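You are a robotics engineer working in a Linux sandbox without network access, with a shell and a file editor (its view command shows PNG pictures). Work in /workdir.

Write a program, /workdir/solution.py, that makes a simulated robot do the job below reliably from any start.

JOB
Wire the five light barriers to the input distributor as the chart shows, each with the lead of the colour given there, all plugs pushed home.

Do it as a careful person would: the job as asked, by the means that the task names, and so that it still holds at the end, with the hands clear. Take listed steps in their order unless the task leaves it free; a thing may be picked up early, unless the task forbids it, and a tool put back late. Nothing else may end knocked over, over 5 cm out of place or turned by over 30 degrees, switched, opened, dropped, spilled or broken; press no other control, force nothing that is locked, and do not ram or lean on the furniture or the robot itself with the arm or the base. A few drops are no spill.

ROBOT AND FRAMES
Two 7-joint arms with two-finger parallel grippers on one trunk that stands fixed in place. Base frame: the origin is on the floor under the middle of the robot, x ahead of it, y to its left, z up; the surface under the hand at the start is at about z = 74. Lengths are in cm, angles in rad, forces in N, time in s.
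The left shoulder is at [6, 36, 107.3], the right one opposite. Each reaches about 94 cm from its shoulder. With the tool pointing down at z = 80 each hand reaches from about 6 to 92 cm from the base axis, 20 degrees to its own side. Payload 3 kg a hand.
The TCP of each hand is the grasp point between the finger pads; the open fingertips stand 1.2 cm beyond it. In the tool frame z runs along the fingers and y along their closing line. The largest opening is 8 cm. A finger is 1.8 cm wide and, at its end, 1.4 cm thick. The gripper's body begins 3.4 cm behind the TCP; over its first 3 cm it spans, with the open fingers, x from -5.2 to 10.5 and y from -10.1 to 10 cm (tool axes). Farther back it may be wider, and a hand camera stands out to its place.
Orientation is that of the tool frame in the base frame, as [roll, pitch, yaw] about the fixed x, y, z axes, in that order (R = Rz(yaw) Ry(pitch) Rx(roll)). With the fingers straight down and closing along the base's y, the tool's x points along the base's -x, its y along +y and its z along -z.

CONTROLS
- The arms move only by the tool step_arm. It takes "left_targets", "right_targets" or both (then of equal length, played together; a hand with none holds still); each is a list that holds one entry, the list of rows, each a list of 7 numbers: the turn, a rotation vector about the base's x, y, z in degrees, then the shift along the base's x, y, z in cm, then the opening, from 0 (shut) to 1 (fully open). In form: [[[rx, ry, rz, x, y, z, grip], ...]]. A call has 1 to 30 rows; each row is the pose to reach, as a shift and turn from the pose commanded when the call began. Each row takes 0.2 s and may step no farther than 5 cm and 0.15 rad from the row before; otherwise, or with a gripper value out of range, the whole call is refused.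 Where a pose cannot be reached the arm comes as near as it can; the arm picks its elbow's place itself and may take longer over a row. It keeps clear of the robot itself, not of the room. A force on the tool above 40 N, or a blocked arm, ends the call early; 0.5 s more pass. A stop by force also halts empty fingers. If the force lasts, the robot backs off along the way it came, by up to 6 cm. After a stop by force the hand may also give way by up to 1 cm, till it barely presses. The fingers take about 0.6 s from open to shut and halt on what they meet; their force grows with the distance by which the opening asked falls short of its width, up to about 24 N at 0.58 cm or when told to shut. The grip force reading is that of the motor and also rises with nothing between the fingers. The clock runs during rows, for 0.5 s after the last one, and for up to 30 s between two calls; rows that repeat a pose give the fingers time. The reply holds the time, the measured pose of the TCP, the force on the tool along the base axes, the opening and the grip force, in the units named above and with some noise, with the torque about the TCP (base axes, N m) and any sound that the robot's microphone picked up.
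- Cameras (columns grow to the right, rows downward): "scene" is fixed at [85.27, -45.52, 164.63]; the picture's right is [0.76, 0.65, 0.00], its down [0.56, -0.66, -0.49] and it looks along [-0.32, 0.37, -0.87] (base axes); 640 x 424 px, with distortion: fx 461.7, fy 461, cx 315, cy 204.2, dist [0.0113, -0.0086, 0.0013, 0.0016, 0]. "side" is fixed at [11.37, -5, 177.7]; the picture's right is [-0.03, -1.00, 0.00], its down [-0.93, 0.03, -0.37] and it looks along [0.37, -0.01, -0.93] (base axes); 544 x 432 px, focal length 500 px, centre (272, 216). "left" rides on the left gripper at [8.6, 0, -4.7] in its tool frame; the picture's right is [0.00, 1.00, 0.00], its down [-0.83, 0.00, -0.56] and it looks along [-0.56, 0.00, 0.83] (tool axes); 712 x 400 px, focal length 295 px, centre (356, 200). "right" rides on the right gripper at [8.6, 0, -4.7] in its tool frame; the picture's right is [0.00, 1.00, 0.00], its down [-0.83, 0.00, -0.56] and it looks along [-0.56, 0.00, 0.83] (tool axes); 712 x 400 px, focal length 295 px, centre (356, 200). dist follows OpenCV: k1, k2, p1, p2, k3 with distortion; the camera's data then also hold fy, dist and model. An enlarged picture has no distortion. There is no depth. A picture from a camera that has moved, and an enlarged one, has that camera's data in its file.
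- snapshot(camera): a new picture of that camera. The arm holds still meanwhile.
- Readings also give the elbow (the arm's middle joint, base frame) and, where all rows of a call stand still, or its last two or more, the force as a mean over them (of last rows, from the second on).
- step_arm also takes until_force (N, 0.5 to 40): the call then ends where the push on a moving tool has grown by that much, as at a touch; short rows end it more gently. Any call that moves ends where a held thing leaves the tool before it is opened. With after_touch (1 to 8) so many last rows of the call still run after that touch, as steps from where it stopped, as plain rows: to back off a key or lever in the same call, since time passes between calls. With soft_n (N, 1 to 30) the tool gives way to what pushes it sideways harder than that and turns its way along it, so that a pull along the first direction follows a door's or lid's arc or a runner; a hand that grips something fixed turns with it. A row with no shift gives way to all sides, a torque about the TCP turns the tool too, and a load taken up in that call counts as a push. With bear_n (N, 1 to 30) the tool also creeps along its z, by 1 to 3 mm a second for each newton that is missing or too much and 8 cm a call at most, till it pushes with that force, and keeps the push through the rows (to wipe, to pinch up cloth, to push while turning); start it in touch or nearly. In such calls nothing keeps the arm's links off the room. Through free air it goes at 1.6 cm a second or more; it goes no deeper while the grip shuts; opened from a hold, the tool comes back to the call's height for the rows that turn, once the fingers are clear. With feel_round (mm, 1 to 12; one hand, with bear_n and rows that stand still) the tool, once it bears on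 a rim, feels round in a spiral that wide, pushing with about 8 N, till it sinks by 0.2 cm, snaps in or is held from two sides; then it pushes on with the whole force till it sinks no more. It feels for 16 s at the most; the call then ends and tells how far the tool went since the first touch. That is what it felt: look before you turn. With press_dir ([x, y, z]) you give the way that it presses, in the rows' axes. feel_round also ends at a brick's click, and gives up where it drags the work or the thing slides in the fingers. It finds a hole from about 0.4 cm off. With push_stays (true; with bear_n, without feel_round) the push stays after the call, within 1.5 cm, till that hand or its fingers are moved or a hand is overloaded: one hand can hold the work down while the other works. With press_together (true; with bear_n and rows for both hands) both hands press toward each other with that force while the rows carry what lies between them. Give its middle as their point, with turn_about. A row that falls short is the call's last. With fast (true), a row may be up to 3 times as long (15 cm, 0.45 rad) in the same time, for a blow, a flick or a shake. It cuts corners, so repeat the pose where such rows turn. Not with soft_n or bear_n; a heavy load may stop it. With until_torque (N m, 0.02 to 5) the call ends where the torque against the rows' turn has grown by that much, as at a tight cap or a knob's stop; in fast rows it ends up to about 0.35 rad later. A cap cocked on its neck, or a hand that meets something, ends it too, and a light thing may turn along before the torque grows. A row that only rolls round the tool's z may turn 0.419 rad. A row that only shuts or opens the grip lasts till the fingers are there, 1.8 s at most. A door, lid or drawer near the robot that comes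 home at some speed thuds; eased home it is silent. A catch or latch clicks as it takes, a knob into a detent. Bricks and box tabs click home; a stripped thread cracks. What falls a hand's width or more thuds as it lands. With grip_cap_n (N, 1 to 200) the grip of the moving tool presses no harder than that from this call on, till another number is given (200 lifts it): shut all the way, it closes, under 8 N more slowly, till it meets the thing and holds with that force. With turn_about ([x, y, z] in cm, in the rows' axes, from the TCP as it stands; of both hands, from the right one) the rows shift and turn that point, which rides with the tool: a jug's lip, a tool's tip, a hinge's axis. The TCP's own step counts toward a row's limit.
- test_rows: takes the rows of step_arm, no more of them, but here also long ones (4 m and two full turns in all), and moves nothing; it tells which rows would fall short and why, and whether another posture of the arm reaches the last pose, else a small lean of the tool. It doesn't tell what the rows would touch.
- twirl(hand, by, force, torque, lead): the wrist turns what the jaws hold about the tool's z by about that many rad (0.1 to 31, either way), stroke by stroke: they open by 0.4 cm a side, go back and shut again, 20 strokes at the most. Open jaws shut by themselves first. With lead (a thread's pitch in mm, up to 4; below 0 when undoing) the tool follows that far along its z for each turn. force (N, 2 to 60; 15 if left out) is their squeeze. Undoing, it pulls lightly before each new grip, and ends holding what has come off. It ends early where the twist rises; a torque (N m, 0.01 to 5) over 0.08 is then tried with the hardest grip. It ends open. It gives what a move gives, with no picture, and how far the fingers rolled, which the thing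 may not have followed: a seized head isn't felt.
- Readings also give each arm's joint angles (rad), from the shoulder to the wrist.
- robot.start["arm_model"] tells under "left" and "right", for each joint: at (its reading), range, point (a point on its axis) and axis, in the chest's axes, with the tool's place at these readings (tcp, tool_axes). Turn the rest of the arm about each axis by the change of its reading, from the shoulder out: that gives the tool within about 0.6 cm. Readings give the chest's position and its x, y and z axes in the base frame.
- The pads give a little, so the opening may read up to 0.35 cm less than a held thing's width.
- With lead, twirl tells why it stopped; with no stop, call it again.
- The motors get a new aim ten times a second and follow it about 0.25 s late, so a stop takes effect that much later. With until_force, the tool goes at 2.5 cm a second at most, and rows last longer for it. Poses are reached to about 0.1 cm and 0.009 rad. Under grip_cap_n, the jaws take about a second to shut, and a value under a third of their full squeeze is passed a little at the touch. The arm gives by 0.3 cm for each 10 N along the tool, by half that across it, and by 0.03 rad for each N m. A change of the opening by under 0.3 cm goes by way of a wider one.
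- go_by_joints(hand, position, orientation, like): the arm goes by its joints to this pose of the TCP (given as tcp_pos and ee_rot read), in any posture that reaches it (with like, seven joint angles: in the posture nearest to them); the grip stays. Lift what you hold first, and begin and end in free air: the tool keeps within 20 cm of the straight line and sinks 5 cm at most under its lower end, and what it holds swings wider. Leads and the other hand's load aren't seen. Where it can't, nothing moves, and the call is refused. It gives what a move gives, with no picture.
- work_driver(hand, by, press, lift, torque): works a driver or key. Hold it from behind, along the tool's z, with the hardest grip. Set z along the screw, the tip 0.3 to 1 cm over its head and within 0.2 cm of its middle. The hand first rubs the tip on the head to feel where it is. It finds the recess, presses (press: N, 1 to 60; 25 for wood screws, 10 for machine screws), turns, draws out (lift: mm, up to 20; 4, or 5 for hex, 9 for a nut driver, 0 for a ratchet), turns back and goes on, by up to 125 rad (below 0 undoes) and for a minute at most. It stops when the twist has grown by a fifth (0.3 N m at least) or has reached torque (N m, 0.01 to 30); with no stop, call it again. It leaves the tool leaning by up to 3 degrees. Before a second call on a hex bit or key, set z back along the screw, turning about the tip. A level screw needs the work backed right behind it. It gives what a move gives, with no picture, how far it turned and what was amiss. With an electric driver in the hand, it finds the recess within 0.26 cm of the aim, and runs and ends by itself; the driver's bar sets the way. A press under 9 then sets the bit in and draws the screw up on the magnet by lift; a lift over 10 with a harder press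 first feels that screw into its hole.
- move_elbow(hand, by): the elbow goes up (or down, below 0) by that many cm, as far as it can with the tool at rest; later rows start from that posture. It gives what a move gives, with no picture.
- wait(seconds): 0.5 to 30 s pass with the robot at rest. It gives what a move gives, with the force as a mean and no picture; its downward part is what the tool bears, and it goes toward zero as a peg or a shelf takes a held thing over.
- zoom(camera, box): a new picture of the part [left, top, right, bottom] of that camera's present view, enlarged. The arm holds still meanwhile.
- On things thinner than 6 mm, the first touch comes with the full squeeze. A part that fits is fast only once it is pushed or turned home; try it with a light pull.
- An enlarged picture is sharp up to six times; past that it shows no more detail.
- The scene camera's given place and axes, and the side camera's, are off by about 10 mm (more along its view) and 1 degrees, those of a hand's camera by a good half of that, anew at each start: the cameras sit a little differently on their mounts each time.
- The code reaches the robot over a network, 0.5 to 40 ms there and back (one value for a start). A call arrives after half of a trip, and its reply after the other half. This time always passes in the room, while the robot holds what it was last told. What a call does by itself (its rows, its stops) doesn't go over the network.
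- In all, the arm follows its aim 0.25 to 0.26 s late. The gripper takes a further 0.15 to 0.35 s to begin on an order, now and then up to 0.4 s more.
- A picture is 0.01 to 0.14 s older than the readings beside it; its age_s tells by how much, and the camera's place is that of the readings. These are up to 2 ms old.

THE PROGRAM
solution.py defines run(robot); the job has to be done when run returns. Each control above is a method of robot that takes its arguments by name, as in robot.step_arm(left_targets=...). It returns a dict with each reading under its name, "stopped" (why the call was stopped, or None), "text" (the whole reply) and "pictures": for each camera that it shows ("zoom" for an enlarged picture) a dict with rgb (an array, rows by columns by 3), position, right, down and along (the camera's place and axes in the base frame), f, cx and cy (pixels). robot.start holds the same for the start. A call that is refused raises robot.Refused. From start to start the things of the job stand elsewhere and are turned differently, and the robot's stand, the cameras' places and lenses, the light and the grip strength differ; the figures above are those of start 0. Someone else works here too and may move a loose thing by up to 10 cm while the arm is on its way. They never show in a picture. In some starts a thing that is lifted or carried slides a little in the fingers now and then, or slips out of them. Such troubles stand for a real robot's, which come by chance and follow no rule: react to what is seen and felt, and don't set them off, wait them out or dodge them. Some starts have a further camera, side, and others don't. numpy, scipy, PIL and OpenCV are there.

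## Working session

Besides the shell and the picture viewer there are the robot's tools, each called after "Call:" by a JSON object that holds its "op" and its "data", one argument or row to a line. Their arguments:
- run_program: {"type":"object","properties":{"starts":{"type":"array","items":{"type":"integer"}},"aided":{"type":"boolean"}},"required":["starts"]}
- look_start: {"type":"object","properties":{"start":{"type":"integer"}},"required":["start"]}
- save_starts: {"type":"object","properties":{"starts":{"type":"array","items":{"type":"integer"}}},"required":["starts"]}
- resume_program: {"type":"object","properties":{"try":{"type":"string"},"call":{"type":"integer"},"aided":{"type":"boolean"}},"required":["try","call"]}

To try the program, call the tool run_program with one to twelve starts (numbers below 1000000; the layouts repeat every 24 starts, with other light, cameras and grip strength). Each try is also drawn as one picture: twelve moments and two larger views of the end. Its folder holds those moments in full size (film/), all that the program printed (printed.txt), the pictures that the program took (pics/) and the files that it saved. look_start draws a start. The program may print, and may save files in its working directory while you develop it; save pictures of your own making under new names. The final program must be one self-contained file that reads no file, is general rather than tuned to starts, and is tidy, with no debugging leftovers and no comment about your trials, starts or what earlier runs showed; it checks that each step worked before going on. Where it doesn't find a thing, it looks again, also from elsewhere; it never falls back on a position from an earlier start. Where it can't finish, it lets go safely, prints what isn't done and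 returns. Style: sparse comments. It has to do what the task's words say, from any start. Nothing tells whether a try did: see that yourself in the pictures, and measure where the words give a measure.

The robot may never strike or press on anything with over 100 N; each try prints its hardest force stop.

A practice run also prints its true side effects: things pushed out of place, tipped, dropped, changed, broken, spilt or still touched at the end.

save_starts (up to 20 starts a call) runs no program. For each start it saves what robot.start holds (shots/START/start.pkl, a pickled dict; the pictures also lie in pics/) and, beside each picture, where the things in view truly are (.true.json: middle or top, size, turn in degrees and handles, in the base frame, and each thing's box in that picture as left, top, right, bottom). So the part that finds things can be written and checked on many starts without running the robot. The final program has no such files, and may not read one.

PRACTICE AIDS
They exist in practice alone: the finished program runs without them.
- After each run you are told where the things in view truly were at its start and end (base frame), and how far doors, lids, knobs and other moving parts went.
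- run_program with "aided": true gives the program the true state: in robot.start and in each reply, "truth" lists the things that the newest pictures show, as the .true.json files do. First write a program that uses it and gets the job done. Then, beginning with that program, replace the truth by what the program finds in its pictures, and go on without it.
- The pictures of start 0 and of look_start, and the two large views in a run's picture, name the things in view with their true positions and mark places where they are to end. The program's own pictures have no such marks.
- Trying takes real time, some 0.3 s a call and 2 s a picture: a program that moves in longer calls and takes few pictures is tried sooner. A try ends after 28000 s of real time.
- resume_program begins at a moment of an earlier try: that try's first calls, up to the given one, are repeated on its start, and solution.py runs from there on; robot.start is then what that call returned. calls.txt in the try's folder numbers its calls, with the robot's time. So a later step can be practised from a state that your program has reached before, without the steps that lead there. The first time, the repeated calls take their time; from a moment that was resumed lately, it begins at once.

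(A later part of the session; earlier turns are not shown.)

Call:
{"op": "run_program", "data": {
  "starts": [15,17,26,27,28,29,30,31],
  "aided": true
}}

```text
start 15: the program ran to its end; ended at 575 s after 358 calls; force stops 0; side effects: none; picture: runs/013_start15/film.png
truly, at the start (base frame, cm): yellow lead middle [70.5, 1.3, 74.5]; yellow plug middle [64.2, 28.2, 74.7], turned -170.0 degrees; yellow plug middle [77.0, -25.4, 74.7], turned 3.0 degrees; green lead middle [71.5, -20.5, 74.3]; green plug middle [73.0, 6.8, 74.7], turned 9.0 degrees; green plug middle [68.6, -47.9, 74.7], turned 174.0 degrees; blue lead middle [55.3, -2.5, 74.3]; blue plug middle [55.8, 25.2, 74.7], turned -1.0 degrees; blue plug middle [54.5, -30.1, 74.7], turned 179.0 degrees; red lead middle [66.1, -17.7, 74.3]; red plug middle [66.7, 9.9, 74.7], turned 0.0 degrees; red plug middle [64.8, -45.3, 74.7], turned 178.0 degrees; black lead middle [66.1, 0.9, 74.3]; black plug middle [70.2, 28.1, 74.7], turned 0.0 degrees; black plug middle [61.0, -26.3, 74.7], turned 170.0 degrees
truly, at the end (base frame, cm): yellow lead middle [67.0, -3.1, 75.6]; yellow plug middle [78.6, 14.0, 78.1], turned 85.0 degrees; yellow plug middle [78.6, -19.2, 78.2], turned 91.0 degrees; green lead middle [67.9, -10.4, 75.9]; green plug middle [78.6, 9.0, 78.2], turned -89.0 degrees; green plug middle [78.6, -27.6, 78.2], turned -93.0 degrees; blue lead middle [65.7, -9.6, 75.9]; blue plug middle [78.6, 4.0, 78.2], turned -85.0 degrees; blue plug middle [78.6, -15.0, 78.2], turned -92.0 degrees; red lead middle [66.0, -16.6, 75.7]; red plug middle [78.6, -1.0, 78.2], turned -85.0 degrees; red plug middle [78.6, -31.8, 78.2], turned 92.0 degrees; black lead middle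 [66.8, -9.6, 75.8]; black plug middle [78.6, -6.0, 78.2], turned 91.0 degrees; black plug middle [78.6, -23.4, 78.2], turned -91.0 degrees
 B3 (-24.6 32.5 0.8) s3.7 k0 p0 r0 d0.68 c0.0
   lower #278 left 0.05
   truth lifted err 0.31 -0.00 -0.05 tilt 90 span [82.3, 84.2] w 1.36
   truth before err 0.29 -0.03 0.02 tilt 93 span [77.1, 79.2] w 1.36
   #290 l ['bear_n', 'feel_round', 'press_dir'] [77.3, 3.98, 78.91] [-1.8, 0.5, 0.2] 1.36 in row 4 (left hand): it sank and bears again, or is held from two  ['the left : [0.65, 0.01, 0.11]', 'heard: snap']
   push #290 True off [-0.22  0.09  0.03] w 1.36 took 6.0
SURVEY after #292 t=460 bla(-22,17,-121|0.75) bla(-19,-22,-90|0.60) red(-15,16,97|0.76) 
STEP 14.8 black/left/seat B5 (-21.9 17.3 0.8) s3.7 k0 p-16 r0 d0.82 c1.3
   lower #301 left 0.00
   truth lifted err 0.20 0.02 -0.05 tilt 90 span [82.3, 84.1] w 1.36
   truth before err 0.17 0.02 -0.04 tilt 90 span [77.2, 79.0] w 1.36
   #310 l ['bear_n', 'feel_round', 'press_dir'] [77.18, -6.07, 79.18] [-1.7, 1.1, -1.6] 1.36 in row 4 (left hand): it sank and bears again, or is held from two  ['the left : [1.27, 0.06, 0.32]', 'heard: snap']
   push #310 True off [-0.09  0.07  0.24] w 1.36 took 7.5
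SURVEY after #312 t=495 bla(-17,-22,-97|0.58) red(-17,16,102|0.75) 
STEP 14.3 red/left/seat B4 (-17.0 16.0 0.8) s3.7 k-10 p-9 r0 d0.68 c1.5
   #321 l ['until_force'] [63.28, 5.89, 75.7] [0.2, 0.1, 1.0] 2.74 in row 10 (left hand): the force on the tool changed by as much as  []
   lower #322 left 0.30
   truth lifted err 0.28 -0.01 -0.02 tilt 91 span [82.1, 84.0] w 1.35
   truth before err 0.28 -0.03 -0.03 tilt 95 span [77.0, 79.3] w 1.34
   #331 l ['bear_n', 'feel_round', 'press_dir'] [77.2, -1.06, 79.2] [-0.9, 0.4, -0.1] 1.34 in row 4 (left hand): it sank and bears again, or is held from two  ['the left : [0.72, -0.05, 0.22]', 'heard: snap']
   push #331 True off [-0.16  0.06  0.08] w 1.34 took 10.3
SURVEY after #333 t=532 bla(-17,-21,-107|0.56) 
STEP 12.6 black/right/seat X3 (-17.3 -21.2 0.8) s3.7 k0 p0 r0 d0.68 c0.1
   lower #341 left -0.03
   truth lifted err 0.31 -0.07 -0.01 tilt 91 span [82.2, 84.4] w 1.37
   truth before err 0.33 -0.02 -0.00 tilt 90 span [77.0, 79.2] w 1.37
   #350 r ['bear_n', 'feel_round', 'press_dir'] [77.33, -23.38, 78.81] [-0.4, 0.2, 0.5] 1.38 in row 4 (right hand): it sank and bears again, or is held from two ['the right : [0.61, -0.03, -0.04]', 'heard: snap']
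   push #350 True off [-0.25 -0.09  0.05] w 1.38 took 11.4
GAPS #355 B1 -0.1 B2 -0.1 B3 -0.1 B4 -0.1 B5 -0.1 X2 0.0 X4 -0.1 X1 -0.2 X5 -0.2 X3 0.1 | q 0.69 0.70 0.70 0.70 0.60 0.70 0.68 0.70 0.70 0.52
All ten plugs are home.

start 17: the program ran to its end; ended at 423 s after 303 calls; force stops 0; side effects: none; picture: runs/013_start17/film.png
truly, at the start (base frame, cm): yellow lead middle [59.6, 5.6, 74.4]; yellow plug middle [62.3, 33.1, 74.7], turned -6.0 degrees; yellow plug middle [57.0, -21.8, 74.7], turned -178.0 degrees; green lead middle [64.9, 5.1, 74.5]; green plug middle [67.6, 31.9, 74.7], turned 0.0 degrees; green plug middle [52.5, -18.8, 74.7], turned 142.0 degrees; blue lead middle [51.0, 11.0, 74.3]; blue plug middle [52.2, 38.6, 74.7], turned -3.0 degrees; blue plug middle [49.5, -16.6, 74.7], turned 177.0 degrees; red lead middle [65.9, -5.8, 74.3]; red plug middle [62.9, 21.6, 74.7], turned 6.0 degrees; red plug middle [68.6, -33.4, 74.7], turned -177.0 degrees; black lead middle [59.5, -8.0, 74.4]; black plug middle [56.3, 19.4, 74.7], turned 0.0 degrees; black plug middle [60.8, -35.6, 74.7], turned 180.0 degrees
truly, at the end (base frame, cm): yellow lead middle [61.5, 7.2, 76.3]; yellow plug middle [73.6, 24.0, 78.2], turned 130.0 degrees; yellow plug middle [73.6, -9.2, 78.2], turned -93.0 degrees; green lead middle [62.4, 0.5, 75.8]; green plug middle [73.6, 19.0, 78.1], turned -89.0 degrees; green plug middle [73.6, -17.6, 78.2], turned -90.0 degrees; blue lead middle [60.3, 0.9, 75.9]; blue plug middle [73.6, 14.0, 78.1], turned -84.0 degrees; blue plug middle [73.6, -5.0, 78.2], turned -106.0 degrees; red lead middle [61.7, -5.9, 75.7]; red plug middle [73.6, 9.0, 78.2], turned -92.0 degrees; red plug middle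 [73.6, -21.8, 78.2], turned -90.0 degrees; black lead middle [59.6, -3.9, 75.9]; black plug middle [73.6, 4.0, 78.2], turned -92.0 degrees; black plug middle [73.6, -13.4, 78.2], turned -90.0 degrees
B1 (-12.4 31.8 0.8) s3.7 k0 p0 r0 d0.68 c0.0
   lower #213 left 0.09
   truth lifted err 0.01 -0.01 -0.00 tilt 90 span [82.4, 83.9] w 1.36
   truth before err -0.01 -0.02 -0.04 tilt 91 span [77.4, 78.9] w 1.37
   #222 l ['bear_n', 'feel_round', 'press_dir'] [72.6, 23.97, 78.99] [-1.4, -0.1, -0.3] 1.36 in row 4 (left hand): it sank and bears again, or is held from two  ['the left : [0.87, 0.0, 0.03]', 'heard: snap']
   push #222 True off [-0.04 -0.06  0.05] w 1.36 took 5.5
SURVEY after #224 t=315 bla(-14,-33,-88|0.76) red(-12,19,100|0.74) yel(-18,-20,-90|0.84) 
STEP 14.4 black/right/seat X3 (-14.4 -33.1 0.8) s3.7 k0 p0 r0 d0.68 c0.0
   lower #233 left 0.00
   truth lifted err 0.19 0.01 -0.02 tilt 90 span [82.1, 84.3] w 1.34
   truth before err 0.19 -0.06 -0.03 tilt 90 span [77.0, 79.2] w 1.34
   #245 r ['bear_n', 'feel_round', 'press_dir'] [72.36, -13.37, 78.94] [-0.9, -0.2, -1.2] 1.34 in row 4 (right hand): it sank and bears again, or is held from two ['the right : [0.63, -0.01, 0.03]', 'heard: snap']
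   push #245 True off [-0.06  0.04  0.16] w 1.34 took 6.1
SURVEY after #247 t=349 red(-12,19,99|0.55) yel(-19,-19,-68|0.85) 
STEP 12.6 yellow/right/seat X2 (-18.7 -19.2 0.8) s3.7 k0 p0 r0 d0.68 c0.0
   lower #257 left -0.02
   truth lifted err 0.27 0.02 -0.03 tilt 90 span [82.4, 84.0] w 1.35
   truth before err 0.28 0.01 0.01 tilt 90 span [77.3, 78.9] w 1.34
   #269 r ['bear_n', 'feel_round', 'press_dir'] [72.3, -9.18, 78.84] [-1.3, 0.3, 0.6] 1.34 in row 4 (right hand): it sank and bears again, or is held from two ['the right : [0.86, 0.0, 0.05]', 'heard: snap']
   push #269 True off [-0.13  0.04  0.08] w 1.34 took 5.4
SURVEY after #271 t=381 red(-12,19,100|0.62) 
STEP 13.5 red/left/seat B4 (-11.8 19.1 0.8) s4.1 k-10 p0 r-4 d0.68 c5.1
   #282 l ['until_force'] [63.29, 18.96, 75.81] [1.4, 0.9, 0.7] 2.7 in row 9 (left hand): the force on the tool changed by as much as w []
   lower #283 left 0.39
   truth lifted err 0.33 -0.02 -0.04 tilt 90 span [81.9, 83.7] w 1.32
   truth before err 0.30 -0.03 -0.02 tilt 90 span [77.2, 78.9] w 1.32
   #295 l ['bear_n', 'feel_round', 'press_dir'] [71.89, 8.95, 79.37] [-0.5, 0.8, -1.0] 1.34 in row 4 (left hand): it sank and bears again, or is held from two  ['the left : [0.64, -0.04, 0.06]', 'heard: snap']
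   push #295 True off [-0.29 -0.09  0.13] w 1.34 took 8.6
GAPS #300 B1 -0.2 B2 -0.1 B3 0.0 B4 -0.2 B5 -0.1 X2 -0.1 X4 -0.2 X1 -0.2 X5 -0.2 X3 -0.1 | q 0.69 0.70 0.69 0.70 0.62 0.71 0.69 0.69 0.69 0.52
All ten plugs are home.

start 26: the program ran to its end; ended at 439 s after 298 calls; force stops 0; side effects: none; picture: runs/013_start26/film.png
truly, at the start (base frame, cm): yellow lead middle [57.7, 8.1, 74.3]; yellow plug middle [58.4, 35.6, 74.7], turned 0.0 degrees; yellow plug middle [58.0, -19.5, 74.7], turned -179.0 degrees; green lead middle [69.9, 6.5, 74.3]; green plug middle [69.6, 34.2, 74.7], turned 0.0 degrees; green plug middle [69.8, -21.1, 74.7], turned -180.0 degrees; blue lead middle [50.4, -9.8, 74.3]; blue plug middle [48.6, 17.8, 74.7], turned 3.0 degrees; blue plug middle [51.9, -37.4, 74.7], turned -177.0 degrees; red lead middle [61.3, -13.0, 74.3]; red plug middle [62.1, 14.2, 74.7], turned 3.0 degrees; red plug middle [59.4, -40.3, 74.7], turned -179.0 degrees; black lead middle [59.5, -0.5, 74.5]; black plug middle [53.3, 26.2, 74.7], turned 2.0 degrees; black plug middle [64.9, -27.2, 74.7], turned 176.0 degrees
truly, at the end (base frame, cm): yellow lead middle [61.7, 6.2, 75.8]; yellow plug middle [73.6, 24.0, 78.2], turned -92.0 degrees; yellow plug middle [73.6, -9.2, 78.2], turned -61.0 degrees; green lead middle [62.6, 1.3, 76.0]; green plug middle [73.7, 19.0, 78.2], turned -90.0 degrees; green plug middle [73.6, -17.6, 78.2], turned -90.0 degrees; blue lead middle [59.4, 3.4, 75.8]; blue plug middle [73.6, 14.0, 78.1], turned -85.0 degrees; blue plug middle [73.6, -5.0, 78.2], turned -89.0 degrees; red lead middle [63.6, -6.4, 78.9]; red plug middle [73.6, 9.0, 78.2], turned -94.0 degrees; red plug middle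 [73.6, -21.8, 78.2], turned -89.0 degrees; black lead middle [60.5, -0.3, 75.9]; black plug middle [73.7, 4.0, 78.2], turned -90.0 degrees; black plug middle [73.6, -13.4, 78.2], turned -91.0 degrees
6] w 1.35 took 5.6
SURVEY after #202 t=306 blu(-23,-37,-86|0.80) blu(-26,17,93|0.77) yel(-17,-19,-88|0.77) yel(-17,34,90|0.75) 
STEP 12.8 yellow/right/seat X2 (-16.7 -18.9 0.8) s3.7 k0 p0 r0 d0.96 c1.4
   lower #211 left -0.02
   truth lifted err 0.21 0.05 -0.01 tilt 90 span [82.3, 83.9] w 1.34
   truth before err 0.15 0.04 -0.06 tilt 90 span [77.4, 78.9] w 1.33
   #223 r ['bear_n', 'feel_round', 'press_dir'] [72.41, -9.17, 79.15] [-1.1, -0.5, 0.1] 1.33 in row 4 (right hand): it sank and bears again, or is held from two ['the right : [0.89, 0.01, 0.03]', 'heard: snap']
   push #223 True off [-0.25 -0.03  0.09] w 1.33 took 5.3
SURVEY after #225 t=338 blu(-23,-37,-86|0.81) blu(-26,17,93|0.76) yel(-17,33,85|0.78) 
STEP 13.1 yellow/left/seat B1 (-16.9 33.3 0.8) s3.7 k0 p0 r0 d0.68 c0.0
   lower #234 left 0.03
   truth lifted err 0.13 -0.04 -0.05 tilt 90 span [82.3, 84.2] w 1.38
   truth before err 0.05 -0.00 -0.01 tilt 90 span [77.3, 79.2] w 1.38
   #244 l ['bear_n', 'feel_round', 'press_dir'] [72.54, 23.99, 78.95] [-0.1, -0.1, 1.3] 1.38 in row 4 (left hand): it sank and bears again, or is held from two  ['the left : [0.62, 0.01, 0.04]', 'heard: snap']
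   push #244 True off [0.05 0.01 0.03] w 1.38 took 6.4
SURVEY after #246 t=370 blu(-23,-37,-86|0.80) blu(-26,17,93|0.77) 
STEP 13.8 blue/right/seat X1 (-22.8 -36.8 0.8) s3.7 k0 p0 r0 d0.68 c0.0
   lower #257 left 0.05
   truth lifted err 0.28 -0.03 0.01 tilt 90 span [82.4, 84.0] w 1.35
   truth before err 0.32 0.01 0.03 tilt 90 span [77.4, 79.0] w 1.35
   #269 r ['bear_n', 'feel_round', 'press_dir'] [72.31, -5.0, 78.91] [0.5, -0.9, -0.3] 1.35 in row 4 (right hand): it sank and bears again, or is held from two ['the right : [0.59, -0.03, 0.03]', 'heard: snap']
   push #269 True off [-0.36 -0.08  0.06] w 1.35 took 5.9
SURVEY after #271 t=403 blu(-27,20,63|0.79) 
STEP 13.5 blue/left/seat B3 (-26.9 20.2 0.8) s3.7 k0 p0 r0 d0.68 c0.0
   lower #279 left 0.03
   truth lifted err 0.11 0.04 0.03 tilt 94 span [82.2, 84.3] w 1.35
   truth before err 0.10 0.02 -0.01 tilt 94 span [77.1, 79.3] w 1.35
   #290 l ['bear_n', 'feel_round', 'press_dir'] [72.49, 13.98, 78.91] [-0.4, -0.7, -1.4] 1.35 in row 4 (left hand): it sank and bears again, or is held from two  ['the left : [0.6, 0.0, 0.07]', 'heard: snap']
   push #290 True off [ 0.02 -0.04 -0.01] w 1.35 took 6.3
GAPS #295 B1 -0.2 B2 -0.2 B3 -0.1 B4 -0.2 B5 -0.2 X2 0.0 X4 -0.1 X1 -0.2 X5 -0.1 X3 0.1 | q 0.66 0.68 0.70 0.69 0.59 0.69 0.69 0.69 0.69 0.51
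All ten plugs are home.

start 27: the program ran to its end; ended at 583 s after 389 calls; force stops 0; side effects: none; picture: runs/013_start27/film.png
truly, at the start (base frame, cm): yellow lead middle [59.3, 0.9, 74.3]; yellow plug middle [59.4, 28.5, 74.7], turned -1.0 degrees; yellow plug middle [58.7, -26.8, 74.7], turned 179.0 degrees; green lead middle [70.4, -8.6, 74.4]; green plug middle [64.1, 18.2, 74.7], turned 12.0 degrees; green plug middle [70.5, -35.6, 74.7], turned 164.0 degrees; blue lead middle [54.2, -10.8, 74.4]; blue plug middle [51.5, 16.4, 74.7], turned 5.0 degrees; blue plug middle [54.8, -38.3, 74.7], turned -177.0 degrees; red lead middle [67.4, 1.1, 74.3]; red plug middle [70.0, 26.8, 74.7], turned 19.0 degrees; red plug middle [60.3, -24.9, 74.7], turned 175.0 degrees; black lead middle [53.1, -1.3, 74.3]; black plug middle [52.4, 26.3, 74.7], turned 6.0 degrees; black plug middle [53.2, -29.0, 74.7], turned -179.0 degrees
truly, at the end (base frame, cm): yellow lead middle [62.9, 4.6, 76.0]; yellow plug middle [73.6, 24.0, 78.2], turned 90.0 degrees; yellow plug middle [73.6, -9.2, 78.2], turned 89.0 degrees; green lead middle [62.7, -0.5, 76.0]; green plug middle [73.6, 19.0, 78.2], turned -90.0 degrees; green plug middle [73.6, -17.6, 78.2], turned -90.0 degrees; blue lead middle [60.4, 1.0, 75.9]; blue plug middle [73.6, 14.0, 78.2], turned -91.0 degrees; blue plug middle [73.6, -5.0, 78.2], turned -90.0 degrees; red lead middle [62.3, -4.1, 75.5]; red plug middle [73.6, 9.0, 78.2], turned -90.0 degrees; red plug middle [73.6, -21.8, 78.2], turned -90.0 degrees; black lead middle [59.4, -2.7, 75.9]; black plug middle [73.6, 4.0, 78.2], turned -90.0 degrees; black plug middle [73.6, -13.4, 78.2], turned 91.0 degrees
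took 9.6
SURVEY after #290 t=443 gre(-20,-34,-69|0.79) gre(-13,16,80|0.73) yel(-16,-26,-93|0.84) yel(-16,27,93|0.79) 
STEP 14.2 yellow/right/seat X2 (-16.2 -26.4 0.8) s3.7 k0 p0 r0 d0.68 c0.0
   lower #301 left -0.01
   truth lifted err -0.02 0.03 -0.01 tilt 90 span [82.6, 84.1] w 1.37
   truth before err -0.07 -0.03 0.05 tilt 90 span [77.4, 79.0] w 1.38
   #312 r ['bear_n', 'feel_round', 'press_dir'] [72.64, -9.22, 78.84] [-0.6, -0.4, 0.8] 1.37 in row 4 (right hand): it sank and bears again, or is held from two ['the right : [0.89, 0.01, 0.01]', 'heard: snap']
   push #312 True off [0.14 0.09 0.01] w 1.37 took 5.8
SURVEY after #314 t=477 gre(-20,-34,-75|0.79) gre(-13,16,70|0.74) yel(-15,24,84|0.79) 
STEP 14.0 yellow/left/seat B1 (-15.3 24.0 0.8) s3.7 k0 p0 r0 d0.68 c0.0
   lower #323 left 0.09
   truth lifted err -0.02 0.01 0.01 tilt 90 span [82.3, 84.4] w 1.36
   truth before err -0.04 -0.04 0.01 tilt 91 span [77.1, 79.2] w 1.39
   #335 l ['bear_n', 'feel_round', 'press_dir'] [72.62, 24.01, 78.91] [-0.8, -0.4, 0.7] 1.38 in row 4 (left hand): it sank and bears again, or is held from two  ['the left : [0.62, -0.02, 0.04]', 'heard: snap']
   push #335 True off [-0.11 -0.03  0.02] w 1.38 took 6.5
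SURVEY after #337 t=510 gre(-19,-32,-78|0.81) gre(-13,20,61|0.72) 
STEP 12.9 green/left/seat B2 (-13.2 19.6 0.8) s3.7 k0 p0 r-4 d0.68 c0.2
   lower #348 left -0.01
   truth lifted err -0.08 -0.05 0.00 tilt 90 span [82.3, 84.2] w 1.39
   truth before err -0.09 0.06 -0.02 tilt 90 span [77.2, 79.0] w 1.39
   #358 l ['bear_n', 'feel_round', 'press_dir'] [72.7, 18.96, 78.8] [-1.0, -1.0, 0.5] 1.4 in row 4 (left hand): it sank and bears again, or is held from two  ['the left : [0.65, -0.06, 0.01]', 'heard: snap']
   push #358 True off [ 0.01 -0.1   0.  ] w 1.4 took 10.4
SURVEY after #360 t=546 gre(-17,-27,-76|0.81) 
STEP 12.8 green/right/seat X4 (-16.5 -26.6 0.8) s3.7 k0 p0 r0 d0.68 c0.0
   lower #370 left 0.00
   truth lifted err 0.11 0.03 -0.07 tilt 90 span [82.5, 84.2] w 1.37
   truth before err 0.11 0.03 -0.08 tilt 89 span [77.3, 79.0] w 1.37
   #381 r ['bear_n', 'feel_round', 'press_dir'] [72.53, -17.63, 78.92] [-0.3, 0.6, -0.6] 1.39 in row 4 (right hand): it sank and bears again, or is held from two ['the right : [0.59, 0.01, 0.03]', 'heard: snap']
   push #381 True off [0.06 0.05 0.08] w 1.39 took 6.6
GAPS #386 B1 -0.2 B2 -0.2 B3 -0.1 B4 -0.1 B5 -0.1 X2 -0.2 X4 -0.2 X1 -0.2 X5 -0.2 X3 0.0 | q 0.68 0.70 0.70 0.68 0.58 0.71 0.70 0.69 0.70 0.57
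All ten plugs are home.

start 28: the program ran to its end; ended at 509 s after 335 calls; force stops 0; side effects: none; picture: runs/013_start28/film.png
truly, at the start (base frame, cm): yellow lead middle [68.6, 7.7, 74.4]; yellow plug middle [64.1, 35.0, 74.7], turned 6.0 degrees; yellow plug middle [73.8, -19.5, 74.7], turned -172.0 degrees; green lead middle [71.6, -3.3, 74.3]; green plug middle [74.2, 24.2, 74.7], turned -9.0 degrees; green plug middle [68.5, -30.9, 74.7], turned 171.0 degrees; blue lead middle [53.5, 6.9, 74.5]; blue plug middle [57.8, 34.2, 74.7], turned 173.0 degrees; blue plug middle [50.2, -20.3, 74.7], turned -6.0 degrees; red lead middle [60.4, -9.4, 74.3]; red plug middle [61.5, 18.2, 74.7], turned -2.0 degrees; red plug middle [59.1, -37.0, 74.7], turned 178.0 degrees; black lead middle [52.0, -12.9, 74.3]; black plug middle [53.3, 14.6, 74.7], turned -8.0 degrees; black plug middle [50.2, -40.5, 74.7], turned 177.0 degrees
truly, at the end (base frame, cm): yellow lead middle [61.3, 2.6, 76.4]; yellow plug middle [73.6, 19.0, 78.2], turned -90.0 degrees; yellow plug middle [73.6, -14.2, 78.2], turned -90.0 degrees; green lead middle [62.5, -3.7, 75.7]; green plug middle [73.6, 14.0, 78.2], turned -90.0 degrees; green plug middle [73.5, -22.6, 78.2], turned 90.0 degrees; blue lead middle [60.6, 1.5, 76.2]; blue plug middle [73.6, 9.0, 78.2], turned -92.0 degrees; blue plug middle [73.6, -10.0, 78.3], turned -82.0 degrees; red lead middle [61.0, -11.8, 75.7]; red plug middle [73.6, 4.0, 78.1], turned -84.0 degrees; red plug middle [73.5, -26.8, 78.2], turned -90.0 degrees; black lead middle [59.7, -9.2, 75.7]; black plug middle [73.6, -1.0, 78.2], turned -91.0 degrees; black plug middle [73.6, -18.4, 78.1], turned -100.0 degrees
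 8.2
SURVEY after #233 t=365 bla(-24,-31,-95|0.74) blu(-25,-15,-112|0.83) blu(-18,38,83|0.81) yel(-25,32,91|0.83) 
STEP 13.8 yellow/left/seat B1 (-25.1 32.1 0.7) s3.7 k0 p0 r0 d0.68 c0.0
   lower #242 left 0.17
   truth lifted err 0.11 -0.01 0.08 tilt 90 span [82.2, 84.1] w 1.34
   truth before err 0.08 0.03 0.06 tilt 92 span [77.2, 79.3] w 1.30
   #254 l ['bear_n', 'feel_round', 'press_dir'] [72.55, 18.98, 79.05] [-0.2, -0.5, -0.3] 1.3 in row 4 (left hand): it sank and bears again, or is held from two  ['the left : [1.28, -0.08, -0.07]', 'heard: snap']
   push #254 True off [ 0.04 -0.03 -0.02] w 1.3 took 5.5
SURVEY after #256 t=398 bla(-24,-31,-95|0.74) blu(-25,-15,-112|0.84) blu(-18,38,83|0.79) 
STEP 15.0 blue/left/seat B3 (-17.6 37.9 0.7) s3.7 k0 p0 r0 d0.68 c0.0
   lower #267 left 0.04
   truth lifted err 0.09 0.06 0.03 tilt 90 span [82.4, 84.1] w 1.38
   truth before err 0.07 -0.04 -0.04 tilt 90 span [77.3, 79.0] w 1.38
   #279 l ['bear_n', 'feel_round', 'press_dir'] [72.52, 8.97, 78.93] [-1.2, 0.7, 0.6] 1.38 in row 4 (left hand): it sank and bears again, or is held from two  ['the left : [0.58, 0.02, 0.02]', 'heard: snap']
   push #279 True off [ 0.01 -0.02 -0.01] w 1.38 took 6.2
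SURVEY after #281 t=433 bla(-24,-31,-95|0.74) blu(-26,-16,-105|0.85) 
STEP 15.2 black/right/seat X3 (-24.4 -31.2 0.7) s3.7 k0 p0 r0 d0.68 c0.0
   lower #291 left -0.10
   truth lifted err 0.58 -0.04 -0.06 tilt 90 span [82.7, 84.4] w 1.34
   truth before err 0.60 -0.01 -0.03 tilt 91 span [77.1, 78.9] w 1.33
   #303 r ['bear_n', 'feel_round', 'press_dir'] [72.0, -18.35, 78.72] [-0.5, -0.1, -0.7] 1.33 in row 4 (right hand): it sank and bears again, or is held from two ['the right : [1.2, -0.05, 0.1]', 'heard: snap']
   push #303 True off [-0.59 -0.06  0.05] w 1.33 took 5.0
SURVEY after #305 t=468 blu(-26,-17,-126|0.82) 
STEP 13.8 blue/right/seat X1 (-26.2 -16.7 0.7) s3.7 k32 p0 r0 d0.68 c1.5
   lower #316 left 0.21
   truth lifted err 0.87 0.02 -0.00 tilt 90 span [82.1, 84.0] w 1.32
   truth before err 0.84 0.05 -0.11 tilt 89 span [77.1, 79.0] w 1.32
   #327 r ['bear_n', 'feel_round', 'press_dir'] [71.75, -10.05, 79.26] [-1.4, 1.2, 0.8] 1.32 in row 4 (right hand): it sank and bears again, or is held from two ['the right : [1.29, -0.25, 0.29]', 'heard: snap']
   push #327 True off [-0.83 -0.18  0.28] w 1.32 took 7.2
GAPS #332 B1 -0.1 B2 -0.1 B3 -0.1 B4 -0.1 B5 -0.1 X2 -0.1 X4 0.0 X1 -0.2 X5 0.0 X3 0.1 | q 0.68 0.69 0.71 0.70 0.60 0.71 0.70 0.70 0.69 0.52
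All ten plugs are home.

start 29: the program ran to its end; ended at 658 s after 458 calls; force stops 0; side effects: none; picture: runs/013_start29/film.png
truly, at the start (base frame, cm): yellow lead middle [64.4, -9.8, 74.3]; yellow plug middle [65.4, 17.8, 74.7], turned -9.0 degrees; yellow plug middle [65.1, -37.4, 74.7], turned 179.0 degrees; green lead middle [67.6, 4.9, 74.3]; green plug middle [69.5, 32.4, 74.7], turned -8.0 degrees; green plug middle [66.2, -22.5, 74.7], turned -175.0 degrees; blue lead middle [49.9, -3.7, 74.3]; blue plug middle [50.6, 23.9, 74.7], turned -2.0 degrees; blue plug middle [48.8, -31.3, 74.7], turned 178.0 degrees; red lead middle [69.4, -1.6, 74.4]; red plug middle [63.2, 25.0, 74.7], turned 5.0 degrees; red plug middle [69.6, -27.6, 74.7], turned 152.0 degrees; black lead middle [58.1, 8.1, 74.3]; black plug middle [60.8, 35.6, 74.7], turned -6.0 degrees; black plug middle [55.1, -19.4, 74.7], turned 174.0 degrees
truly, at the end (base frame, cm): yellow lead middle [62.4, 5.6, 76.5]; yellow plug middle [73.6, 24.0, 78.2], turned -89.0 degrees; yellow plug middle [73.3, -9.2, 78.2], turned -89.0 degrees; green lead middle [62.2, 1.6, 76.3]; green plug middle [73.6, 19.0, 78.2], turned 91.0 degrees; green plug middle [73.5, -17.6, 78.2], turned 89.0 degrees; blue lead middle [59.8, 1.7, 76.2]; blue plug middle [73.6, 14.0, 78.2], turned -90.0 degrees; blue plug middle [73.6, -5.0, 78.2], turned -90.0 degrees; red lead middle [67.3, -10.7, 77.1]; red plug middle [62.0, 13.3, 74.8], turned -171.0 degrees; red plug middle [73.6, -21.8, 78.2], turned -75.0 degrees; black lead middle [60.7, -2.5, 76.1]; black plug middle [73.6, 4.0, 78.2], turned 99.0 degrees; black plug middle [73.6, -13.4, 78.2], turned -88.0 degrees
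nger where it was.
GAPS #378 B1 -0.2 B2 -0.2 B3 -0.1 B5 -0.1 X2 0.3 X4 -0.1 X1 -0.2 X5 -0.2 X3 0.1 | q 0.68 0.70 0.69 -0.20 0.59 0.70 0.67 0.70 0.68 0.52
SURVEY after #378 t=554 red(-13,12,98|0.46) 
STEP 12.4 red/left/seat B4 (-12.7 12.0 0.8) s3.7 k-20 p0 r0 d0.96 c2.2
Trying again: the red plug is no longer where it was.
GAPS #388 B1 -0.2 B2 -0.2 B3 -0.1 B5 -0.1 X2 0.3 X4 -0.1 X1 -0.2 X5 -0.2 X3 0.1 | q 0.69 0.70 0.70 -0.20 0.60 0.70 0.67 0.69 0.69 0.52
SURVEY after #388 t=568 red(-13,12,98|0.46) 
STEP 12.4 red/left/seat B4 (-12.8 12.0 0.8) s3.7 k-20 p0 r0 d0.96 c2.2
Trying again: the red plug is no longer where it was.
GAPS #398 B1 -0.2 B2 -0.2 B3 -0.1 B5 -0.1 X2 0.3 X4 -0.1 X1 -0.2 X5 -0.2 X3 0.1 | q 0.67 0.69 0.69 -0.20 0.58 0.70 0.68 0.69 0.69 0.51
SURVEY after #398 t=581 red(-13,12,99|0.45) 
STEP 12.4 red/left/seat B4 (-12.7 12.0 0.8) s3.7 k-20 p0 r0 d0.96 c2.2
Trying again: the red plug is no longer where it was.
GAPS #408 B1 -0.2 B2 -0.1 B3 -0.1 B5 -0.1 X2 0.2 X4 -0.1 X1 -0.2 X5 -0.2 X3 0.0 | q 0.67 0.68 0.70 -0.20 0.58 0.72 0.68 0.69 0.68 0.52
SURVEY after #408 t=594 red(-13,12,99|0.46) 
STEP 12.4 red/left/seat B4 (-12.7 12.0 0.8) s3.7 k-20 p0 r0 d0.96 c2.2
Trying again: the red plug is no longer where it was.
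GAPS #418 B1 -0.2 B2 -0.1 B3 -0.1 B5 -0.1 X2 0.3 X4 -0.1 X1 -0.2 X5 -0.2 X3 0.1 | q 0.68 0.68 0.69 -0.20 0.59 0.71 0.67 0.69 0.69 0.51
SURVEY after #418 t=608 red(-13,12,98|0.46) 
STEP 12.4 red/left/seat B4 (-12.7 12.0 0.8) s3.7 k-20 p0 r0 d0.96 c2.1
Trying again: the red plug is no longer where it was.
GAPS #428 B1 -0.2 B2 -0.2 B3 -0.1 B5 -0.1 X2 0.2 X4 -0.2 X1 -0.2 X5 -0.2 X3 0.3 | q 0.68 0.70 0.71 -0.20 0.59 0.71 0.68 0.68 0.68 0.48
SURVEY after #428 t=621 red(-13,12,98|0.46) 
STEP 12.4 red/left/seat B4 (-12.8 12.1 0.8) s3.7 k-20 p0 r0 d0.96 c2.2
Trying again: the red plug is no longer where it was.
GAPS #438 B1 -0.2 B2 -0.2 B3 -0.1 B5 -0.1 X2 0.3 X4 -0.1 X1 -0.2 X5 -0.2 X3 0.0 | q 0.68 0.69 0.70 -0.20 0.59 0.70 0.67 0.69 0.68 0.52
SURVEY after #438 t=634 red(-13,12,98|0.45) 
STEP 12.4 red/left/seat B4 (-12.8 12.0 0.8) s3.7 k-20 p0 r0 d0.96 c2.2
Trying again: the red plug is no longer where it was.
GAPS #448 B1 -0.2 B2 -0.2 B3 -0.1 B5 -0.1 X2 0.2 X4 -0.1 X1 -0.2 X5 -0.2 X3 0.1 | q 0.68 0.69 0.70 -0.20 0.59 0.71 0.66 0.68 0.69 0.51
SURVEY after #448 t=647 red(-13,12,98|0.45) 
STEP 12.4 red/left/seat B4 (-12.7 12.0 0.8) s3.7 k-20 p0 r0 d0.96 c2.2
Trying again: the red plug is no longer where it was.
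Stopped: limit.
Not done: red lead to B4

start 30: the program ran to its end; ended at 495 s after 342 calls; force stops 0; side effects: none; picture: runs/013_start30/film.png
truly, at the start (base frame, cm): yellow lead middle [56.2, 5.2, 74.3]; yellow plug middle [51.5, 32.4, 74.7], turned 9.0 degrees; yellow plug middle [60.4, -22.1, 74.7], turned -176.0 degrees; green lead middle [56.5, -15.7, 74.4]; green plug middle [58.5, 11.6, 74.7], turned 0.0 degrees; green plug middle [56.1, -43.0, 74.7], turned 177.0 degrees; blue lead middle [41.7, 4.8, 74.4]; blue plug middle [44.8, 32.2, 74.7], turned -7.0 degrees; blue plug middle [38.3, -22.6, 74.7], turned 173.0 degrees; red lead middle [50.6, -3.6, 74.3]; red plug middle [50.3, 24.0, 74.7], turned 0.0 degrees; red plug middle [50.6, -31.3, 74.7], turned -180.0 degrees; black lead middle [41.5, -1.4, 74.3]; black plug middle [38.2, 26.0, 74.7], turned 7.0 degrees; black plug middle [44.5, -28.9, 74.7], turned -173.0 degrees; highlighter middle [83.5, 38.5, 74.9], turned -75.0 degrees
truly, at the end (base frame, cm): yellow lead middle [51.4, 2.2, 76.0]; yellow plug middle [63.7, 19.0, 78.2], turned -90.0 degrees; yellow plug middle [63.6, -14.2, 78.2], turned -90.0 degrees; green lead middle [52.7, -4.9, 75.9]; green plug middle [63.6, 14.0, 78.2], turned -97.0 degrees; green plug middle [63.6, -22.6, 78.2], turned -88.0 degrees; blue lead middle [49.4, -1.9, 76.0]; blue plug middle [63.6, 9.0, 78.2], turned -91.0 degrees; blue plug middle [63.6, -10.0, 78.2], turned -86.0 degrees; red lead middle [53.1, -8.0, 75.7]; red plug middle [63.6, 4.0, 78.2], turned 91.0 degrees; red plug middle [63.6, -26.8, 78.2], turned -90.0 degrees; black lead middle [49.2, -10.3, 76.0]; black plug middle [63.6, -1.0, 78.2],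 turned 101.0 degrees; black plug middle [63.6, -18.4, 78.2], turned 91.0 degrees
5] w 1.37 took 5.8
SURVEY after #244 t=354 bla(-27,25,85|0.67) red(-14,28,94|0.83) red(-14,-26,-90|0.79) yel(-17,21,47|0.84) 
STEP 15.2 black/left/seat B5 (-26.6 25.5 0.8) s3.7 k0 p0 r0 d0.68 c0.0
   lower #253 left 0.06
   truth lifted err 0.18 0.01 -0.00 tilt 90 span [82.4, 83.9] w 1.38
   truth before err 0.11 0.03 0.07 tilt 90 span [77.4, 78.9] w 1.38
   #265 l ['bear_n', 'feel_round', 'press_dir'] [62.46, -1.0, 78.94] [-2.0, -0.7, 0.0] 1.38 in row 4 (left hand): it sank and bears again, or is held from two  ['the left : [0.86, -0.04, 0.01]', 'heard: snap']
   push #265 True off [-0.06 -0.12  0.01] w 1.38 took 5.5
SURVEY after #267 t=387 red(-14,28,93|0.82) red(-14,-26,-89|0.80) yel(-17,21,47|0.84) 
STEP 14.1 red/left/seat B4 (-14.2 28.0 0.8) s3.7 k0 p0 r0 d0.68 c0.0
   lower #276 left -0.08
   truth lifted err -0.06 -0.02 -0.00 tilt 90 span [82.4, 84.2] w 1.35
   truth before err 0.02 -0.02 0.02 tilt 90 span [77.2, 79.1] w 1.35
   #288 l ['bear_n', 'feel_round', 'press_dir'] [62.61, 4.01, 78.82] [-1.5, -1.0, 0.0] 1.35 in row 4 (left hand): it sank and bears again, or is held from two  ['the left : [0.64, 0.01, 0.04]', 'heard: snap']
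   push #288 True off [ 0.08 -0.11  0.03] w 1.35 took 6.0
SURVEY after #290 t=420 red(-15,-27,-99|0.79) yel(-16,21,61|0.85) 
STEP 14.1 red/right/seat X5 (-14.8 -26.7 0.8) s3.7 k0 p0 r0 d0.68 c0.0
   lower #299 left 0.10
   truth lifted err 0.07 -0.01 -0.02 tilt 90 span [82.2, 84.3] w 1.37
   truth before err 0.04 -0.01 -0.03 tilt 89 span [76.9, 79.1] w 1.37
   #311 r ['bear_n', 'feel_round', 'press_dir'] [62.55, -26.81, 79.0] [-1.9, 0.1, 0.2] 1.36 in row 4 (right hand): it sank and bears again, or is held from two ['the right : [1.24, 0.02, 0.14]', 'heard: snap']
   push #311 True off [-0.1   0.09  0.13] w 1.36 took 5.6
SURVEY after #313 t=453 yel(-16,21,62|0.84) 
STEP 12.5 yellow/left/seat B1 (-16.3 21.3 0.8) s3.7 k0 p0 r0 d0.68 c0.0
   lower #323 left 0.10
   truth lifted err 0.02 -0.02 -0.03 tilt 90 span [82.2, 84.1] w 1.38
   truth before err 0.08 -0.04 0.01 tilt 90 span [77.3, 79.1] w 1.38
   #334 l ['bear_n', 'feel_round', 'press_dir'] [62.58, 18.95, 78.97] [0.5, 0.5, -0.6] 1.38 in row 4 (left hand): it sank and bears again, or is held from two  ['the left : [0.58, -0.05, 0.0]', 'heard: snap']
   push #334 True off [ 0.01 -0.17 -0.  ] w 1.38 took 11.1
GAPS #339 B1 -0.1 B2 -0.1 B3 -0.1 B4 -0.1 B5 -0.1 X2 -0.1 X4 -0.1 X1 -0.1 X5 -0.1 X3 -0.1 | q 0.70 0.70 0.70 0.70 0.61 0.71 0.69 0.68 0.67 0.61
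All ten plugs are home.

start 31: the program ran to its end; ended at 993 s after 661 calls; force stops 3, the hardest at 55 N; side effects: none; picture: runs/013_start31/film.png
truly, at the start (base frame, cm): yellow lead middle [57.3, 6.8, 74.3]; yellow plug middle [58.2, 34.4, 74.7], turned -2.0 degrees; yellow plug middle [56.5, -20.8, 74.7], turned -180.0 degrees; green lead middle [64.2, -4.3, 74.4]; green plug middle [70.5, 22.6, 74.7], turned -20.0 degrees; green plug middle [57.5, -31.1, 74.7], turned 162.0 degrees; blue lead middle [56.0, 5.9, 74.4]; blue plug middle [50.3, 32.9, 74.7], turned -169.0 degrees; blue plug middle [64.1, -20.3, 74.7], turned 24.0 degrees; red lead middle [69.5, -12.0, 74.3]; red plug middle [73.4, 15.3, 74.7], turned 165.0 degrees; red plug middle [68.0, -39.7, 74.7], turned -3.0 degrees; black lead middle [54.6, -7.1, 74.3]; black plug middle [56.3, 20.5, 74.7], turned -12.0 degrees; black plug middle [54.9, -34.7, 74.7], turned -179.0 degrees
truly, at the end (base frame, cm): yellow lead middle [52.0, 14.1, 74.7]; yellow plug middle [73.6, 24.0, 78.2], turned -68.0 degrees; yellow plug middle [50.3, -3.7, 74.8], turned -120.0 degrees; green lead middle [62.6, 2.4, 76.3]; green plug middle [64.7, 22.3, 74.8], turned -73.0 degrees; green plug middle [73.6, -17.6, 78.2], turned -89.0 degrees; blue lead middle [60.2, 6.4, 77.3]; blue plug middle [73.7, 14.0, 78.2], turned -90.0 degrees; blue plug middle [73.6, -5.0, 78.2], turned -91.0 degrees; red lead middle [63.1, -4.1, 75.2]; red plug middle [72.5, 19.2, 74.8], turned 148.0 degrees; red plug middle [73.6, -21.8, 78.2], turned 89.0 degrees; black lead middle [60.0, -1.1, 77.3]; black plug middle [73.3, 4.0, 78.2], turned -117.0 degrees; black plug middle [73.6, -13.4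, 78.2], turned -98.0 degrees
.5] w 1.38
   truth before err 0.28 -0.00 0.02 tilt 91 span [77.1, 79.3] w 1.38
   #593 l ['bear_n', 'feel_round', 'press_dir'] [72.36, 14.01, 78.74] [-1.0, -0.6, 0.2] 1.38 in row 4 (left hand): it sank and bears again, or is held from two  ['the left : [0.87, 0.0, 0.03]', 'heard: snap']
   push #593 True off [-0.16  0.08  0.07] w 1.38 took 5.2
SURVEY after #595 t=897 blu(-18,-5,-2|0.68) gre(-11,21,14|0.65) red(-3,18,60|0.76) yel(-25,-3,-31|0.84) 
STEP 13.8 green/left/seat B2 (-10.7 20.6 0.7) s3.7 k0 p0 r0 d0.96 c1.2
   lower #604 left 0.03
   #605 l [] [64.27, 20.6, 76.69] [-0.9, -0.9, 1.5] 0.31 in row 1 (left hand): the force on the tool passed its limit at 40  []
Trying again: the fingers did not close on the lead.
GAPS #610 B1 -0.2 B3 -0.1 B5 0.2 X4 -0.2 X5 -0.2 X3 0.2 | q 0.69 -0.20 0.70 -0.20 0.61 -0.20 0.69 -0.20 0.69 0.51
SURVEY after #610 t=919 blu(-18,-5,-1|0.66) gre(-11,22,16|0.72) red(-3,18,59|0.77) yel(-25,-3,-31|0.83) 
STEP 12.6 blue/right/seat X1 (-17.7 -5.4 0.7) s3.7 k0 p0 r0 d0.96 c1.4
   lower #619 left 0.01
   truth lifted err 0.04 0.02 0.29 tilt 98 span [81.9, 84.8] w 1.36
   truth before err 0.06 -0.04 0.36 tilt 99 span [76.9, 79.8] w 1.36
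   #630 r ['bear_n', 'feel_round', 'press_dir'] [72.61, -4.99, 79.06] [-2.1, -0.6, 0.4] 1.35 in row 4 (right hand): it sank and bears again, or is held from two ['the right : [1.31, -0.1, 0.13]', 'heard: snap']
   push #630 True off [-0.03  0.01  0.03] w 1.35 took 11.4
SURVEY after #632 t=953 gre(-11,22,17|0.71) red(-3,18,61|0.75) yel(-25,-4,-33|0.81) 
STEP 7.4 red/right/cable  (-15.3 -9.7 0.2) s0.0 k0 p0 r0 d1.03 c0.8 tow (-11.9 -3.7 8.0)>(-22.5 -30.0 8.0) rest (-13.0 -6.4 0.7)
   #642 r ['until_force'] [59.43, -5.86, 75.63] [0.3, -0.7, 2.1] 1.76 in row 10 (right hand): the force on the tool changed by as much as []
   lower #643 left 0.40
Trying again: the fingers landed on something.
GAPS #647 B1 -0.2 B3 -0.1 B5 0.2 X4 -0.1 X1 -0.2 X5 -0.2 X3 0.2 | q 0.69 -0.20 0.71 -0.20 0.62 -0.20 0.68 0.68 0.69 0.50
SURVEY after #647 t=974 gre(-11,22,17|0.73) red(-3,18,60|0.77) yel(-25,-4,-33|0.81) 
STEP 8.9 red/right/cable  (-15.1 -10.9 0.2) s0.0 k0 p0 r0 d1.03 c0.9 tow (-11.8 -5.3 8.0)>(-21.0 -30.0 8.0) rest (-11.6 -4.8 0.7)
   #656 r ['until_force'] [59.71, -6.94, 75.65] [0.9, 0.0, 1.1] 1.75 in row 10 (right hand): the force on the tool changed by as much as []
   lower #657 left 0.49
Trying again: the fingers landed on something.
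Stopped: limit.
Not done: yellow lead to X2, green lead to B2, red lead to B4
```

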